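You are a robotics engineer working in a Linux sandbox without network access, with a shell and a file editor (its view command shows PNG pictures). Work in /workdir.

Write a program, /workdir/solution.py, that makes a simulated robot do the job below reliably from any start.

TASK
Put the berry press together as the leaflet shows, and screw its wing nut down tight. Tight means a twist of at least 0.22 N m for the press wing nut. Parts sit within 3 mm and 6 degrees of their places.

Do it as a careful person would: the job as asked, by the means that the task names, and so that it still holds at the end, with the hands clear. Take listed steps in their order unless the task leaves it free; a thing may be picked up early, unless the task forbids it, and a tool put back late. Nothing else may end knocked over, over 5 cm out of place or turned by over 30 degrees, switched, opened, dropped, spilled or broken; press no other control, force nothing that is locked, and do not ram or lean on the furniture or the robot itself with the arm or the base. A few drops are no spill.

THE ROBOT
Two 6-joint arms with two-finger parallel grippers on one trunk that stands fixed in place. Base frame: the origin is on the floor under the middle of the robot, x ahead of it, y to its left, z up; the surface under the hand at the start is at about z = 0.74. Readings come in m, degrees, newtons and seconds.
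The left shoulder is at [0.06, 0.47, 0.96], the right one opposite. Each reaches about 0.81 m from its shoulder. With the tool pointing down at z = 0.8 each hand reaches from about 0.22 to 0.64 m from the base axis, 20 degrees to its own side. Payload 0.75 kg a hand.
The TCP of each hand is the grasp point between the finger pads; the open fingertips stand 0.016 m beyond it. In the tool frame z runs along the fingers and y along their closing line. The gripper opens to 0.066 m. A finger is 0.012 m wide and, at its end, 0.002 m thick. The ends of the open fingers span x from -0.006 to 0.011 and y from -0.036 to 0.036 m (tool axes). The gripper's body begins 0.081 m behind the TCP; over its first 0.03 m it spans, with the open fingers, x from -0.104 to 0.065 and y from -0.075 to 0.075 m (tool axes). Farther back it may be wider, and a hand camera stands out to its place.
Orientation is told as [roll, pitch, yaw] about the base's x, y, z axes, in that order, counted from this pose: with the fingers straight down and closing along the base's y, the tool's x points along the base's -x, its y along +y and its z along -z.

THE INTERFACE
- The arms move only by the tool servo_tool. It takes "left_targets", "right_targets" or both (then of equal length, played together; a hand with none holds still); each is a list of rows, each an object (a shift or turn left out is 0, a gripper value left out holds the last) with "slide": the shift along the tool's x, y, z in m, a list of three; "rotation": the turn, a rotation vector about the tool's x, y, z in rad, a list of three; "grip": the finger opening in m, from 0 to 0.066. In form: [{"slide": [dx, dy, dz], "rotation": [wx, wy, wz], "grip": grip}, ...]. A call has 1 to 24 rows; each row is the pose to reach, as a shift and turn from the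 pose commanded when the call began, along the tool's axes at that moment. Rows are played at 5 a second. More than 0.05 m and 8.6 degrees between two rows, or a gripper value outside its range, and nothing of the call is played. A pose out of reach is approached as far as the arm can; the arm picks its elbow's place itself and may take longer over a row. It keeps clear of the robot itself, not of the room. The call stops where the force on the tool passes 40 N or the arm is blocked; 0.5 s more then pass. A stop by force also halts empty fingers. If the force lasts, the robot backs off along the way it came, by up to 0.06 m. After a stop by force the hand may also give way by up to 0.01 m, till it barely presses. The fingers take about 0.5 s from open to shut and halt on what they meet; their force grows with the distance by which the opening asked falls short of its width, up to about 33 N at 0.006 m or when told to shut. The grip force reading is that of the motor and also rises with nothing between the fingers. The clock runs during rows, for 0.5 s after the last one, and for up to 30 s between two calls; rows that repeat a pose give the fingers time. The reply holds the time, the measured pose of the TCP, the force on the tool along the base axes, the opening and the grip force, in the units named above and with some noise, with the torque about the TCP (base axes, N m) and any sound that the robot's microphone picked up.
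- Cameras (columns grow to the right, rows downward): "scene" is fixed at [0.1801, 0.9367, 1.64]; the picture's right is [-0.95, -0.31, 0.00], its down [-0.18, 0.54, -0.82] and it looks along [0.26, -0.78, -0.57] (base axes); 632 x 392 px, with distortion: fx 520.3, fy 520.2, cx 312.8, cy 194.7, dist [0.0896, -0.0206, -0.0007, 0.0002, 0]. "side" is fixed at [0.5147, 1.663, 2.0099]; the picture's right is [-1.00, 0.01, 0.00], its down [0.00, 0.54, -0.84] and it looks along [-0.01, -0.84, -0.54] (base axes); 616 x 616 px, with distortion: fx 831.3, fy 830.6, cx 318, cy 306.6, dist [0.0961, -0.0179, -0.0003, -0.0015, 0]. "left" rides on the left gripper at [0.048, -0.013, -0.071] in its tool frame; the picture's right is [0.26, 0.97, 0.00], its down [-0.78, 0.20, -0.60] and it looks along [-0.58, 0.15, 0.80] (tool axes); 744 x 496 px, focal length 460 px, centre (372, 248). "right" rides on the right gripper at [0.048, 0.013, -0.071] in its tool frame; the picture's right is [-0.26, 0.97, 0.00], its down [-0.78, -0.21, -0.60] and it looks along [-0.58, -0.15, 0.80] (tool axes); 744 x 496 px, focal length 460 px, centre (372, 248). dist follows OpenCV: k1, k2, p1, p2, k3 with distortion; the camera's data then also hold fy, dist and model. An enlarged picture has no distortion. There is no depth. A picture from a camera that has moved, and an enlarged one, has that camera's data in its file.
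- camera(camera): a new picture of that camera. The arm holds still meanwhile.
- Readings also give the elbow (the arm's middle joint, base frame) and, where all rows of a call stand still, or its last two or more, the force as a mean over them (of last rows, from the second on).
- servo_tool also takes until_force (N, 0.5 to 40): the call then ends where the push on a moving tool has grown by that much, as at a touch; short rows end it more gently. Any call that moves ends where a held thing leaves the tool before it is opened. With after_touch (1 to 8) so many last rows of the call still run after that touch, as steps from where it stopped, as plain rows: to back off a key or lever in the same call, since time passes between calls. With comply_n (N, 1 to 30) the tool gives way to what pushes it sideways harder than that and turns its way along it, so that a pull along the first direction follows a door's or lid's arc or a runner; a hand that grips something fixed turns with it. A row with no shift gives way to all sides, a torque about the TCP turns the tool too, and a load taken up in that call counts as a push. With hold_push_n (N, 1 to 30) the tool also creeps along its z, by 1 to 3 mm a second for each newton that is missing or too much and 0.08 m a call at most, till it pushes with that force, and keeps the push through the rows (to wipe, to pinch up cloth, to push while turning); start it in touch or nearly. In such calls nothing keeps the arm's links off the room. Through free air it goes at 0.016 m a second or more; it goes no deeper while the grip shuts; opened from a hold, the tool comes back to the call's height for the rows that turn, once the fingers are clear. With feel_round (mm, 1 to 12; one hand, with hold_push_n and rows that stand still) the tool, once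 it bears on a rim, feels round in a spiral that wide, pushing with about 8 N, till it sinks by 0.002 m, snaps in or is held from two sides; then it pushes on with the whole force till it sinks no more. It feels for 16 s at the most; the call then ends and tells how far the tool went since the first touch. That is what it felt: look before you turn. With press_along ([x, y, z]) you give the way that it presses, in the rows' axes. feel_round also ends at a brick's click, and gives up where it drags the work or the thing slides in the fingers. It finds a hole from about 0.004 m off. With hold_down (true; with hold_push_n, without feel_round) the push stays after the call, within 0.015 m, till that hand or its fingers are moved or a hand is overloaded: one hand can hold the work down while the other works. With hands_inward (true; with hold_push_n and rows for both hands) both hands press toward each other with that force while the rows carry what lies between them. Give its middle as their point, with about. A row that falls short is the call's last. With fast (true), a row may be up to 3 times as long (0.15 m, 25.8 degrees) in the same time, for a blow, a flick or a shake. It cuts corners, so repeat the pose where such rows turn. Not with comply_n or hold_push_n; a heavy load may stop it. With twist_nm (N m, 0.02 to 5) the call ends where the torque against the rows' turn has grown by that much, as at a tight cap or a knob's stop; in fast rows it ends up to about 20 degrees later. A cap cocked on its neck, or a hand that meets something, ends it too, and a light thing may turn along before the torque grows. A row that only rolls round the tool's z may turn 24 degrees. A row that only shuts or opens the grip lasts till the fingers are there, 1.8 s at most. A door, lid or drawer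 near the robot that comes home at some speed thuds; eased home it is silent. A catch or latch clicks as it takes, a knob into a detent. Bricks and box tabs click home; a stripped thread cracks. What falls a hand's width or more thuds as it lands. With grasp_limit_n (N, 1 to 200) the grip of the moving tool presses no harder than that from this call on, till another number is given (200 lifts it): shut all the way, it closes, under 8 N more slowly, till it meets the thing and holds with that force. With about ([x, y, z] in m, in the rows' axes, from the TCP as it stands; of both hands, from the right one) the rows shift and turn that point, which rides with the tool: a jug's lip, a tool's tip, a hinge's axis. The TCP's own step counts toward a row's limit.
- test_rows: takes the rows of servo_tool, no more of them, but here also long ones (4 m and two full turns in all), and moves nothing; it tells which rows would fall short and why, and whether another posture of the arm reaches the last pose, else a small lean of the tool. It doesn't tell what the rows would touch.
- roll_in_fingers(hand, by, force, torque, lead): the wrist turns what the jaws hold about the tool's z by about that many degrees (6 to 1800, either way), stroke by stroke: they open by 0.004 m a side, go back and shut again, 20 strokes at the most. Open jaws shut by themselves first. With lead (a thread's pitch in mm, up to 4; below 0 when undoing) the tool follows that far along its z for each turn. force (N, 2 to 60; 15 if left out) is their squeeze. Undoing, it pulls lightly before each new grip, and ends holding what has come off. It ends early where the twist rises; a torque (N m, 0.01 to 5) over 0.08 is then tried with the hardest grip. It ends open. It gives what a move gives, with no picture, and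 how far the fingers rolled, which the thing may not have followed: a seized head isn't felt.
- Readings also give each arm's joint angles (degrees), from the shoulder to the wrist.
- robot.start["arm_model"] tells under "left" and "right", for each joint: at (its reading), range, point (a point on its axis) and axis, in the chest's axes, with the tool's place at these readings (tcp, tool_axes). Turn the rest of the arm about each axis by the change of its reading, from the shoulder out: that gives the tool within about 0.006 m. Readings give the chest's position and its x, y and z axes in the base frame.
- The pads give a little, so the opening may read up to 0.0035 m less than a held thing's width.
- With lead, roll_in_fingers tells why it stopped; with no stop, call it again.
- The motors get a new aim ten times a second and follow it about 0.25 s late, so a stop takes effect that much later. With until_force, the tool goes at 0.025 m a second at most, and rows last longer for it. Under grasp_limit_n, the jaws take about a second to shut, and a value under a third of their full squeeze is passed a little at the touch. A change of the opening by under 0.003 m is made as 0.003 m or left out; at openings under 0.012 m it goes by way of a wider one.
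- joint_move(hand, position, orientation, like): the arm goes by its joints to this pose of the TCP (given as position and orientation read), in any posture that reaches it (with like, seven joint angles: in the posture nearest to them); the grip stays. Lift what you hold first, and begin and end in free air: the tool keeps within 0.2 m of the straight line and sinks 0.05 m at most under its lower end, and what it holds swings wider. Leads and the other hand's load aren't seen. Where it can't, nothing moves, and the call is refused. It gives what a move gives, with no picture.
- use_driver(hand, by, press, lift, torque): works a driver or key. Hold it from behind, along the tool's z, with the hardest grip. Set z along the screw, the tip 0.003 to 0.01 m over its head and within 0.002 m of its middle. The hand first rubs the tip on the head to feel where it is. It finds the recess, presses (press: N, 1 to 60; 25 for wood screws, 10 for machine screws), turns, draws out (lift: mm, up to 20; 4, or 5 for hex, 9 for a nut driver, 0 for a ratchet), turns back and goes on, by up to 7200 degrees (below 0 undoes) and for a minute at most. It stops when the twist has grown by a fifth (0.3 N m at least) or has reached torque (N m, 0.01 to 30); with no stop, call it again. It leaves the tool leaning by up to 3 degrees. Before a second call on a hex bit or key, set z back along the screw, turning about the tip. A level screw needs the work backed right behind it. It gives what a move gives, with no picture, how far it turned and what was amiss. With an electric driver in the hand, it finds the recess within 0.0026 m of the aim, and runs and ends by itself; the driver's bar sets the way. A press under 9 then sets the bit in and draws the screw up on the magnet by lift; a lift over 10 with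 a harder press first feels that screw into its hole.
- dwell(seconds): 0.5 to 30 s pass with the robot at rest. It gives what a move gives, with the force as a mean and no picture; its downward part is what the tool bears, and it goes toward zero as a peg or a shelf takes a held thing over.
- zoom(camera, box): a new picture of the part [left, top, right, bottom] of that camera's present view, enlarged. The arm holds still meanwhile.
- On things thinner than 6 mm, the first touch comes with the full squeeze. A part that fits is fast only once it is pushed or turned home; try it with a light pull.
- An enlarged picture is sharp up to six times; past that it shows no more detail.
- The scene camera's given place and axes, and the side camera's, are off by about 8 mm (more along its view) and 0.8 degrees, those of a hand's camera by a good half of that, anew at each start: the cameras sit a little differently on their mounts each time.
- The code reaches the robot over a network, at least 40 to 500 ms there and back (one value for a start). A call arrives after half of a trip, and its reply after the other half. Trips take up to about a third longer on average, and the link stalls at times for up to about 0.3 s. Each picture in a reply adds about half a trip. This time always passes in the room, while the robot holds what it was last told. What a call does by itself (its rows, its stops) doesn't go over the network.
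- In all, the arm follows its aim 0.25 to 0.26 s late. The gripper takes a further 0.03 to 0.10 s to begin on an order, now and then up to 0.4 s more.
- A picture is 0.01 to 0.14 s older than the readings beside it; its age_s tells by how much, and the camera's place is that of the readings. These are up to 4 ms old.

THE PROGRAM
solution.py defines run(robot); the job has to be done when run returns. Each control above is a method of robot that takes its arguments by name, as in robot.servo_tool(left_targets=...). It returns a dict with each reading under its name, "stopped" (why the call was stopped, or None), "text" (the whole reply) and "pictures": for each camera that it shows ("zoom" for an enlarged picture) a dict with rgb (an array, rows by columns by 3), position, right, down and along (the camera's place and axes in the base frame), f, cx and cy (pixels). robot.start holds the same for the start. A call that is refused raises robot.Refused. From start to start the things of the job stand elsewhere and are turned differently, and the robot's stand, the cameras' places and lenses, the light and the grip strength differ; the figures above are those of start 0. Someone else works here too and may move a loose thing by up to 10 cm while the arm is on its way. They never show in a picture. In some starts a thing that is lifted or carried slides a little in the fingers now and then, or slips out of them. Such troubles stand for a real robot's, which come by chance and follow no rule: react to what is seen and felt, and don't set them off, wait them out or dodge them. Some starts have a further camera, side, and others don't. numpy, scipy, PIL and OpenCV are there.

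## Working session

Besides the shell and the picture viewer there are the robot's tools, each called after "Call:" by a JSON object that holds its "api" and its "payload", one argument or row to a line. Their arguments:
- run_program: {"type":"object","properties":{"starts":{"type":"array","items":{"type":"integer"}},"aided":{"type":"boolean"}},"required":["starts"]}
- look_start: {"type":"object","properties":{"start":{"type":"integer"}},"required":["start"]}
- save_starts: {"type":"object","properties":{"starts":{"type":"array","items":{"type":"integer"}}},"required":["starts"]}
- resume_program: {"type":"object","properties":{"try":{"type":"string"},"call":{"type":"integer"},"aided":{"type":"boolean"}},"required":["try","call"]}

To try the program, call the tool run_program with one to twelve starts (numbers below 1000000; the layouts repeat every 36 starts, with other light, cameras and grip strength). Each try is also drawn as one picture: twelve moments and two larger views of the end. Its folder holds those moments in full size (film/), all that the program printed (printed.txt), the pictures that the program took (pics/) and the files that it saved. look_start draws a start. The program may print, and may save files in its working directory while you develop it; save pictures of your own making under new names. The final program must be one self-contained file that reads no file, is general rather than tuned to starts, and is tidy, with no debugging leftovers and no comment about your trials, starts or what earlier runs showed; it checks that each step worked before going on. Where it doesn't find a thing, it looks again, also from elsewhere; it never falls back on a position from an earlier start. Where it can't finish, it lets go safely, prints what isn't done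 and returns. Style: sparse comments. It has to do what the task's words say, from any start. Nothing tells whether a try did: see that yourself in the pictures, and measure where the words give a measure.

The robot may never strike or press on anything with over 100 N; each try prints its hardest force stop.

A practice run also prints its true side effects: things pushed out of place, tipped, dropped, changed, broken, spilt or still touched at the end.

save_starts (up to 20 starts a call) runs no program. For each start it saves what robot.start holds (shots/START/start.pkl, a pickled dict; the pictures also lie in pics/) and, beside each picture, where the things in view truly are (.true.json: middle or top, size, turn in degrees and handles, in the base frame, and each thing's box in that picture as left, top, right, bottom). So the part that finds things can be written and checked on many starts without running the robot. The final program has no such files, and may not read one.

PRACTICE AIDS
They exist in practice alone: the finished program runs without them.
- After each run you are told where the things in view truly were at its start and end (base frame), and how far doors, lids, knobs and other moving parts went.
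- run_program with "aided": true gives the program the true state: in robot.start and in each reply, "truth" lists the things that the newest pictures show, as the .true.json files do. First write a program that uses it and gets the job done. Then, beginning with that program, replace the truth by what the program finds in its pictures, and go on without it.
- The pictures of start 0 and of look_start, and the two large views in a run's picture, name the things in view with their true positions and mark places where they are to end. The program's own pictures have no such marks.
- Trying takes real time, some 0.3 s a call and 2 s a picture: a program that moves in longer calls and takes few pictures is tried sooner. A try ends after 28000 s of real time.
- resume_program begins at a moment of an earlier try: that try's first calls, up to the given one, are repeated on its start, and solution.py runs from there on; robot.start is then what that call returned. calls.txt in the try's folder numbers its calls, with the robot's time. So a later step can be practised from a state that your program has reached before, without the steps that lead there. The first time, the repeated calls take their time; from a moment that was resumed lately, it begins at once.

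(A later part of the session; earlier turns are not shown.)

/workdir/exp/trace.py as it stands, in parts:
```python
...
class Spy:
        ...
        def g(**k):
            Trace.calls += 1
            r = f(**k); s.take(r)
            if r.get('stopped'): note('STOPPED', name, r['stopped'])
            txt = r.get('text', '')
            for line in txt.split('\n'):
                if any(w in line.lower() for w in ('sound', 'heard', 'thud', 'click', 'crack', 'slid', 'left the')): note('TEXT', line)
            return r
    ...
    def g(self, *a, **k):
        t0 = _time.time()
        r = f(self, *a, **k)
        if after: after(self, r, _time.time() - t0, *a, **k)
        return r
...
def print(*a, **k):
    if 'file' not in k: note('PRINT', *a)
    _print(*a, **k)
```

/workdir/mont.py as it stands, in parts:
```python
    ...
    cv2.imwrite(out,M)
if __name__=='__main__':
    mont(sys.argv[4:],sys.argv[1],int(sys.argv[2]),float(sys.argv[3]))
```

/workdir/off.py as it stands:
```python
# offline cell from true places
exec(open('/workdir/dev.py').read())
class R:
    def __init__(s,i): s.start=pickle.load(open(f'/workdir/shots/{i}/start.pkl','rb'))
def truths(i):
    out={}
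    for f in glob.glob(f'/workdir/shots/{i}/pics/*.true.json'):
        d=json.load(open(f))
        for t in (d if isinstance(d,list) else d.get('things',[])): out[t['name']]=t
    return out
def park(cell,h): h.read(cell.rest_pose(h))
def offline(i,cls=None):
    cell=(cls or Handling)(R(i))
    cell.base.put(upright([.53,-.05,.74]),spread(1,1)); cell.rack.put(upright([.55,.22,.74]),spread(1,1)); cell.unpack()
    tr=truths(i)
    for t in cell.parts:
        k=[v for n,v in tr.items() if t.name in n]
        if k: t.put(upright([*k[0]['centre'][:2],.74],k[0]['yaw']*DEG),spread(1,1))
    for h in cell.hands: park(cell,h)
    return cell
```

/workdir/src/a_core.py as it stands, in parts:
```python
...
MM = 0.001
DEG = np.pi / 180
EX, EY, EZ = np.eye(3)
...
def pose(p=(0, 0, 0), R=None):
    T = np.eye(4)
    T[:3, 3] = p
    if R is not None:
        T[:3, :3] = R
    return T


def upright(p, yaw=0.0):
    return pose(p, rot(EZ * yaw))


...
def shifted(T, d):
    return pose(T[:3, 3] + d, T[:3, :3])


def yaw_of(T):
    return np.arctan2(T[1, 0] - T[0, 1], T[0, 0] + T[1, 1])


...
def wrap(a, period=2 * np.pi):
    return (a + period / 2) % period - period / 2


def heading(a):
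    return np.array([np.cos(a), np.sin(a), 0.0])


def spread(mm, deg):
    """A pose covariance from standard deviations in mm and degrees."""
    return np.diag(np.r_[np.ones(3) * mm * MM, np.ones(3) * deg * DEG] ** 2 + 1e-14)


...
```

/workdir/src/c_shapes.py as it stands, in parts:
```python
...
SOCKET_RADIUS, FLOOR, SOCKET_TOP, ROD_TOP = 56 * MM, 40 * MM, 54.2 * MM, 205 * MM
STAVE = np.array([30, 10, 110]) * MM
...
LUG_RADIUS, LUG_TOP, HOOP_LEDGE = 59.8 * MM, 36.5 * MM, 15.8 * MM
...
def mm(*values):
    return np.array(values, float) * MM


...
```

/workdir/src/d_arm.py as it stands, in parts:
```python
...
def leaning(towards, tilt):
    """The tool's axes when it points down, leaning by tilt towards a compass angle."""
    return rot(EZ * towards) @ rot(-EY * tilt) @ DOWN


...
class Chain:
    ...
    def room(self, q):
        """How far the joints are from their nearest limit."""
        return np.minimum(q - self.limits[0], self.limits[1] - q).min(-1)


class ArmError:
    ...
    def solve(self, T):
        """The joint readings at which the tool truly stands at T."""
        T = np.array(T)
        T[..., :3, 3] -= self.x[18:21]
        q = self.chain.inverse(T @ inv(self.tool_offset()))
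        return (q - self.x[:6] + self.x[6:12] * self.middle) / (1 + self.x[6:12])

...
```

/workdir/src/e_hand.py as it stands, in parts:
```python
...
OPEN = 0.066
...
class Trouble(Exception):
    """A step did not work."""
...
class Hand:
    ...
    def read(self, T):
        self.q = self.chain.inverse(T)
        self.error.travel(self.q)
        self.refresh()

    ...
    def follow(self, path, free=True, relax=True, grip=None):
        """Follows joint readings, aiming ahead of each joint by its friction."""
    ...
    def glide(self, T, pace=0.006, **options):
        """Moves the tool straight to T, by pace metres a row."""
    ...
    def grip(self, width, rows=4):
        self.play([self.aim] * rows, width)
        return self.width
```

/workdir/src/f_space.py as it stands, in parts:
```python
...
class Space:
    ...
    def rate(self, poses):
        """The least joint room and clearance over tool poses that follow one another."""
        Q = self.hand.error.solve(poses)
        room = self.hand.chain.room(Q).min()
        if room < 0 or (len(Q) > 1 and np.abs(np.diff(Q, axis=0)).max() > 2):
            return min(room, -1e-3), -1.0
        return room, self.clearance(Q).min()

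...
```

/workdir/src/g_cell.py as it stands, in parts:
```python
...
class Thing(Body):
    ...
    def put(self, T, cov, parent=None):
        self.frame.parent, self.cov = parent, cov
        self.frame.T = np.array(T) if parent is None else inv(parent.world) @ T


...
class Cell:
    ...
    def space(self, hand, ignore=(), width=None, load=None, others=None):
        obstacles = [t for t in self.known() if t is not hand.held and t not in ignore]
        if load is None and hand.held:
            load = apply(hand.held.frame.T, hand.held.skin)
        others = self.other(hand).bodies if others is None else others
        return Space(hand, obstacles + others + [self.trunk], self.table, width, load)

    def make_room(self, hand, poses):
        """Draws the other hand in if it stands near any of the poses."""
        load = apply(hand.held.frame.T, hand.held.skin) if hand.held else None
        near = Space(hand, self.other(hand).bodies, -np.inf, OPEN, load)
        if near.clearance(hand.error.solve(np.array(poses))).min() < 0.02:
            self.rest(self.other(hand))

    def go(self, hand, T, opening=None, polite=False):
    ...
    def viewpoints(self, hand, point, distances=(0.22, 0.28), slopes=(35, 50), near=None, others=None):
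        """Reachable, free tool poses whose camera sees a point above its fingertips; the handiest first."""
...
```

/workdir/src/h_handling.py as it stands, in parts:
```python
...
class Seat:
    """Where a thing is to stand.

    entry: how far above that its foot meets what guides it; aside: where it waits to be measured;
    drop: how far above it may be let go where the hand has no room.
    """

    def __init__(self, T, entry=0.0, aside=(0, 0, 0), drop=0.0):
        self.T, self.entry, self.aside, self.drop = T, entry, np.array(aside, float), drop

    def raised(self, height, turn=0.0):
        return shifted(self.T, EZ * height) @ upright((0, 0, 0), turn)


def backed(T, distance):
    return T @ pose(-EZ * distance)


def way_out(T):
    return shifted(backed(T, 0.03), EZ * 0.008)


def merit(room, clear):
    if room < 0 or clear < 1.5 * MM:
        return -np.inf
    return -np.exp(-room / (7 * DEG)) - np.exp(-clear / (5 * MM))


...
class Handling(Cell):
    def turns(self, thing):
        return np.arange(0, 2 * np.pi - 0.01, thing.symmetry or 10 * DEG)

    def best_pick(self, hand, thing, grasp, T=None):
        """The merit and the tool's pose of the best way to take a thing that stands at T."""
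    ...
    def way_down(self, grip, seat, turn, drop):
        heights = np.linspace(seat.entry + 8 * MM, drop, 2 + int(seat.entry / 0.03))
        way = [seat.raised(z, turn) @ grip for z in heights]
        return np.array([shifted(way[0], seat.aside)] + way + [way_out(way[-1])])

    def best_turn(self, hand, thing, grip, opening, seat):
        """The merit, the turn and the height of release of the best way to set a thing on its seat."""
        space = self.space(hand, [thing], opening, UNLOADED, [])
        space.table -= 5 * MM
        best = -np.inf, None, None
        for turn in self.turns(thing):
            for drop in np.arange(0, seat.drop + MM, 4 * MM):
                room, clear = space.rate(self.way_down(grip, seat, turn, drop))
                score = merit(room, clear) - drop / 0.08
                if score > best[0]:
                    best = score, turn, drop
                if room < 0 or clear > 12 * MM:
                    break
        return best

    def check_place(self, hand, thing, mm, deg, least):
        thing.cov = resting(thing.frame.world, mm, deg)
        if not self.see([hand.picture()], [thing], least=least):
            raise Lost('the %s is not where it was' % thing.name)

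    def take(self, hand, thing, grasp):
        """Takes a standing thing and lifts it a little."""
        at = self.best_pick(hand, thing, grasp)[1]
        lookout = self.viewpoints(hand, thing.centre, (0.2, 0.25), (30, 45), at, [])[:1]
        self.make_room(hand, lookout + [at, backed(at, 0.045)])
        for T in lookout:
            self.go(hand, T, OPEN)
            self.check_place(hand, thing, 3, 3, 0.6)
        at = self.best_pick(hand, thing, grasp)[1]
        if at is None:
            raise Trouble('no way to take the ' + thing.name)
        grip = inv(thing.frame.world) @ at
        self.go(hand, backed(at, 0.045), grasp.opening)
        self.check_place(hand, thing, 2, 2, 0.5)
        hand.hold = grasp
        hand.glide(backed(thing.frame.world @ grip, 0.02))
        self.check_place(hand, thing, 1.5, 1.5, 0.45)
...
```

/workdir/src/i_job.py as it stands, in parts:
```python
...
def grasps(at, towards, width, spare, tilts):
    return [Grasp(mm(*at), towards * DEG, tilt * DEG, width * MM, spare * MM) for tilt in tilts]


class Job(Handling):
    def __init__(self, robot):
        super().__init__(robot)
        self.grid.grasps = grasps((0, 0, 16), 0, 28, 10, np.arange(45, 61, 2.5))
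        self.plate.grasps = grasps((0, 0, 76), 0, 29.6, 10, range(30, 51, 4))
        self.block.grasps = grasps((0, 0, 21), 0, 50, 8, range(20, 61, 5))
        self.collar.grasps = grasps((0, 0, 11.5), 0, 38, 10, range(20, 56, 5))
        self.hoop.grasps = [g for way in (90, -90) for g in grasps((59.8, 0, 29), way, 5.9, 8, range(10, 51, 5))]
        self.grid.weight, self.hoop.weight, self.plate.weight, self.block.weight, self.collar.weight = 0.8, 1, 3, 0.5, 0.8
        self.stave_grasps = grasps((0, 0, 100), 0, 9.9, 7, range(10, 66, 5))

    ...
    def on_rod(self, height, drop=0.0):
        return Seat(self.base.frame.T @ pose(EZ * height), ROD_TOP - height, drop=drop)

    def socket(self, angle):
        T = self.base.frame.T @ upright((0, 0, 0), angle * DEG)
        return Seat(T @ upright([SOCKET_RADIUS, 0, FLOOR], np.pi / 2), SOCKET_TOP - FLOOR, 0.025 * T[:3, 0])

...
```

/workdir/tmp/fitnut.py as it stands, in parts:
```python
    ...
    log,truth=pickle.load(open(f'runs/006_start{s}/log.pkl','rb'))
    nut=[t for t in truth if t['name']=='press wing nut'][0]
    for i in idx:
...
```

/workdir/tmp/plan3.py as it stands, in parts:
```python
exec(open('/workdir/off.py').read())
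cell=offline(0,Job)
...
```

View /workdir/tmp/m.png

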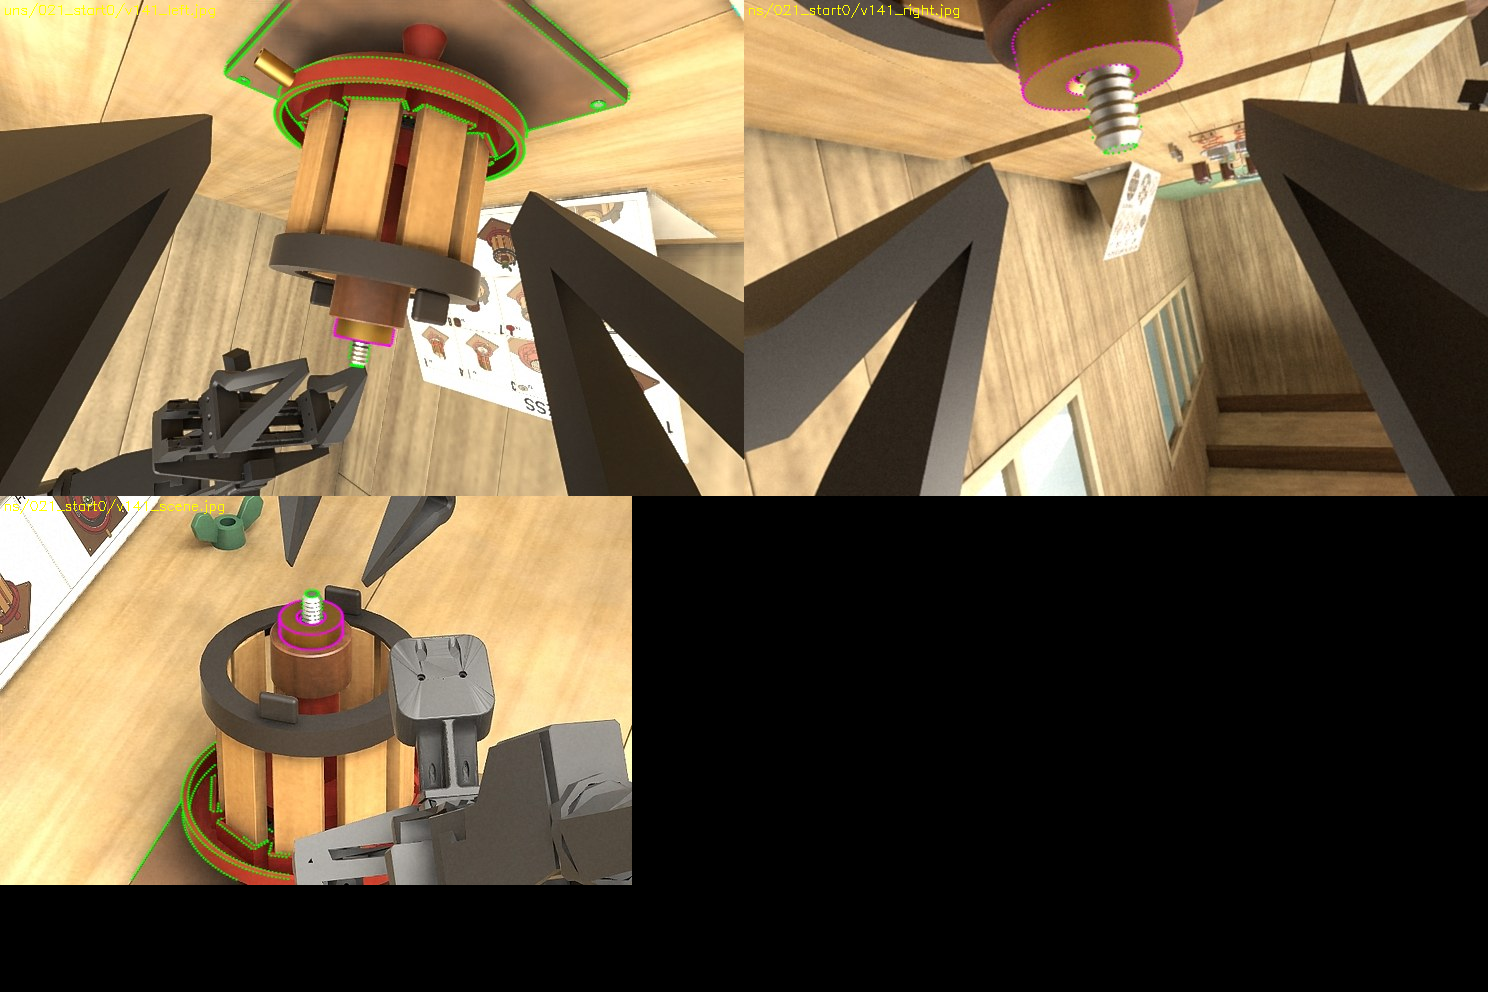

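```bash
cd /workdir
python3 - <<'EOF'
p='/workdir/src/i_job.py'; s=open(p).read()
s=s.replace("0.8, 1, 3, 0.5, 0.8","0.8, 1.5, 4.5, 0.5, 0.7")
s=s.replace("        self.grid.weight,","        self.nut.grasps = grasps((0, 0, 12.5), 0, 25.6, 8, range(30, 61, 5))\n        self.grid.weight,")
open(p,'w').write(s)
EOF
cat > src/j_nut.py <<'EOF'


# ---------------------------------------------------------------- the wing nut

TIP = mm(3.3, 0, 14)
WING_RADIUS, WING_HEIGHT = 24 * MM, 26 * MM


def circling(centre, R, angles):
    """Tool poses, all turned alike, with the shut fingertips on the circle of the nut's wings."""
    return np.array([pose(centre + WING_RADIUS * heading(a) + EZ * WING_HEIGHT - R @ TIP, R) for a in angles])


class Press(Job):
    def bearing(self, hand, point):
        return np.arctan2(*(point - hand.chain.shoulder)[1::-1])

    def nudge(self, hand):
        """Pushes a wing of the nut round on the table, till the wings line up with the arm."""
        nut = self.nut

        def plan(tilt, way):
            T = nut.frame.world
            towards = self.bearing(hand, T[:3, 3])
            off = way * ((way * (yaw_of(T) - towards)) % np.pi)
            angles = np.linspace(off + way * 40 * DEG, max(20 * DEG, abs(off) - 65 * DEG) * way, 14)
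            arc = circling(T[:3, 3] - EZ * 2 * MM, leaning(towards, tilt), towards + angles)
            poses = np.array([shifted(arc[0], EZ * 0.035), *arc, shifted(arc[-1], EZ * 0.03)])
            return merit(*self.space(hand, [nut], 0.0, others=[]).rate(poses)) - abs(off) - 0.3 * tilt, poses

        choice = max([(t * DEG, way) for t in range(25, 66, 5) for way in (1, -1)], key=lambda c: plan(*c)[0])
        score, poses = plan(*choice)
        if score == -np.inf:
            raise Trouble('the wing nut is out of reach')
        self.make_room(hand, poses)
        self.look_over(hand, nut, poses[0])
        self.go(hand, plan(*choice)[1][0], OPEN)
        self.check_place(hand, nut, 2, 2, 0.5)
        poses = plan(*choice)[1]
        hand.grip(0)
        hand.glide(poses[1])
        hand.follow(hand.error.solve(poses[2:-1]), free=False)
        hand.glide(poses[-1])
        nut.cov = None
EOF
python3 - <<'EOF'
p='/workdir/src/h_handling.py'; s=open(p).read()
s=s.replace('''    def take(self, hand, thing, grasp):
        """Takes a standing thing and lifts it a little."""
        at = self.best_pick(hand, thing, grasp)[1]
        lookout = self.viewpoints(hand, thing.centre, (0.2, 0.25), (30, 45), at, [])[:1]
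        self.make_room(hand, lookout + [at, backed(at, 0.045)])
        for T in lookout:
            self.go(hand, T, OPEN)
            self.check_place(hand, thing, 3, 3, 0.6)
''','''    def look_over(self, hand, thing, near):
        """Checks from a safe distance, on the way to a pose, that a thing still stands in its place."""
        for T in self.viewpoints(hand, thing.centre, (0.2, 0.25), (30, 45), near, [])[:1]:
            self.make_room(hand, [T])
            self.go(hand, T, OPEN)
            self.check_place(hand, thing, 3, 3, 0.6)

    def take(self, hand, thing, grasp):
        """Takes a standing thing and lifts it a little."""
        at = self.best_pick(hand, thing, grasp)[1]
        self.make_room(hand, [at, backed(at, 0.045)])
        self.look_over(hand, thing, at)
''')
s=s.replace("""    def best_turn(self, hand, thing, grip, opening, seat):""","""    def best_turn(self, hand, thing, grip, opening, seat):""")
s=s.replace('''        best = -np.inf, None, None
        for turn in self.turns(thing):''','''        best = -np.inf, None, None
        for turn in np.arange(0, 2 * np.pi, 10 * DEG) if seat.stroke else self.turns(thing):''')
s=s.replace('''        return np.array([shifted(way[0], seat.aside)] + way + [way_out(way[-1])])''','''        way += [seat.raised(drop, turn - a) @ grip for a in np.arange(seat.stroke, 0, -0.4)[::-1]]
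        return np.array([shifted(way[0], seat.aside)] + way + [way_out(way[-1])])''')
s=s.replace('''    drop: how far above it may be let go where the hand has no room.
    """

    def __init__(self, T, entry=0.0, aside=(0, 0, 0), drop=0.0):
        self.T, self.entry, self.aside, self.drop = T, entry, np.array(aside, float), drop
''','''    drop: how far above it may be let go where the hand has no room; stroke: how far it is then screwed on.
    """

    def __init__(self, T, entry=0.0, aside=(0, 0, 0), drop=0.0, stroke=0.0):
        self.T, self.entry, self.aside, self.drop, self.stroke = T, entry, np.array(aside, float), drop, stroke
''')
open(p,'w').write(s)
EOF
cat > tmp/plan4.py <<'EOF'
exec(open('/workdir/off.py').read())
def built(i):
    cell=offline(i,Press)
    cell.grid.put(cell.on_rod(FLOOR).T,spread(1,1))
    for s,a in zip(cell.staves,range(20,360,40)): s.put(cell.socket(a).T,spread(1,1))
    cell.hoop.put(cell.base.frame.T@upright([0,0,FLOOR+STAVE[2]-HOOP_LEDGE],np.pi/2),spread(1,1))
    for th,z in ((cell.plate,60),(cell.block,145),(cell.collar,177)): th.put(cell.on_rod(z*MM).T,spread(1,1))
    return cell
if __name__=='__main__':
  cell=built(0); h=cell.right; th=cell.nut
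  for stroke in (60,90,120,150):
    seat=Seat(cell.base.frame.T@pose(EZ*(ROD_TOP-3*MM)),3*MM,stroke=stroke*DEG)
    print(stroke,[ (round(g.tilt/DEG),)+tuple(np.round([m[0],(m[1] or 0)/DEG],2).tolist()) for g in th.grasps for m in [cell.best_turn(h,th,g.T,g.release,seat)]])
  for i in range(0,36,2):
    t=truths(i).get('press wing nut')
    if not t: continue
    p=np.array([*t['centre'][:2],.74]); b=cell.bearing(h,p); row=[]
    for off in range(-90,90,15):
        th.put(upright(p,b+off*DEG),spread(1,1))
        row.append(max((cell.best_pick(h,th,g)[0],round(g.tilt/DEG)) for g in th.grasps))
    print(i,'r %.3f off %.0f'%(np.linalg.norm((p-h.chain.shoulder)[:2]),wrap(t['yaw']*DEG-b,np.pi)/DEG),' '.join('%.1f@%d'%r if r[0]>-9 else '   -   ' for r in row))
EOF
python3 tmp/plan4.py
```

```text
60 [(30, -0.11, 70.0), (35, -0.08, 70.0), (40, -0.09, 70.0), (45, -0.12, 90.0), (50, -0.21, 90.0), (55, -0.42, 90.0), (60, -1.02, 110.0)]
90 [(30, -0.58, 90.0), (35, -0.19, 90.0), (40, -0.11, 90.0), (45, -0.13, 80.0), (50, -0.25, 100.0), (55, -0.54, 100.0), (60, -inf, 0.0)]
120 [(30, -inf, 0.0), (35, -inf, 0.0), (40, -inf, 0.0), (45, -0.48, 100.0), (50, -0.27, 100.0), (55, -0.66, 100.0), (60, -inf, 0.0)]
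150 [(30, -inf, 0.0), (35, -inf, 0.0), (40, -inf, 0.0), (45, -inf, 0.0), (50, -inf, 0.0), (55, -inf, 0.0), (60, -inf, 0.0)]
0 r 0.668 off 50    -       -       -    -0.8@50 -0.4@55 -0.4@40 -0.4@35 -0.4@40 -0.4@55 -0.8@50    -       -   
2 r 0.640 off 78    -       -    -1.1@40 -0.5@50 -0.3@55 -0.4@35 -0.4@30 -0.4@35 -0.3@55 -0.5@50 -1.1@45    -   
4 r 0.687 off 72    -       -       -       -    -0.6@55 -0.5@45 -0.5@40 -0.5@45 -0.6@55    -       -       -   
6 r 0.700 off 90    -       -       -       -    -0.8@55 -0.6@50 -0.6@40 -0.6@50 -0.8@55    -       -       -   
8 r 0.666 off 71    -       -       -    -0.8@50 -0.4@55 -0.4@40 -0.4@35 -0.4@40 -0.4@55 -0.8@50    -       -   
10 r 0.647 off 85    -       -       -    -0.5@50 -0.3@55 -0.4@35 -0.4@30 -0.4@35 -0.3@55 -0.5@50    -       -   
12 r 0.656 off 55    -       -       -    -0.6@50 -0.4@55 -0.4@35 -0.4@35 -0.4@35 -0.4@55 -0.6@50    -       -   
14 r 0.665 off 72    -       -       -    -0.8@50 -0.4@55 -0.4@40 -0.4@35 -0.4@40 -0.4@55 -0.8@50    -       -   
16 r 0.662 off 83    -       -       -    -0.7@50 -0.4@55 -0.4@35 -0.4@35 -0.4@35 -0.4@55 -0.7@50    -       -   
18 r 0.569 off 63 -0.7@30 -0.4@30 -0.3@30 -0.3@55 -0.2@55 -0.3@55 -0.6@30 -0.3@55 -0.2@55 -0.3@55 -0.3@30 -0.4@30
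20 r 0.669 off -87    -       -       -    -0.9@50 -0.5@55 -0.4@40 -0.4@35 -0.4@40 -0.5@55 -0.9@50    -       -   
22 r 0.664 off -90    -       -       -    -0.8@50 -0.4@55 -0.4@35 -0.4@35 -0.4@35 -0.4@55 -0.8@50    -       -   
24 r 0.655 off 69    -       -       -    -0.6@50 -0.4@55 -0.4@35 -0.4@35 -0.4@35 -0.4@55 -0.6@50    -       -   
26 r 0.612 off 77    -       -    -0.5@35 -0.3@50 -0.3@55 -0.3@30 -0.4@30 -0.3@30 -0.3@55 -0.3@50 -0.5@35    -   
28 r 0.664 off 88    -       -       -    -0.8@50 -0.4@55 -0.4@40 -0.4@35 -0.4@40 -0.4@55 -0.8@50    -       -   
30 r 0.661 off 64    -       -       -    -0.7@50 -0.4@55 -0.4@35 -0.4@35 -0.4@35 -0.4@55 -0.7@50    -       -   
32 r 0.690 off 73    -       -       -       -    -0.7@55 -0.5@45 -0.5@40 -0.5@45 -0.7@55    -       -       -   
34 r 0.664 off -74    -       -       -    -0.8@50 -0.4@55 -0.4@40 -0.4@35 -0.4@40 -0.4@55 -0.8@50    -       -   
```

```bash
cd /workdir && ls && wc -l src/*
```

```text
build.py
dev.py
exp
last.sh
mont.py
off.py
pics
runs
shots
solution.py
src
start0
t.sh
tab.py
tmp
  319 src/a_core.py
  203 src/b_fit.py
  137 src/c_shapes.py
  218 src/d_arm.py
  194 src/e_hand.py
  104 src/f_space.py
  290 src/g_cell.py
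  255 src/h_handling.py
  129 src/i_job.py
   44 src/j_nut.py
 1893 total
```

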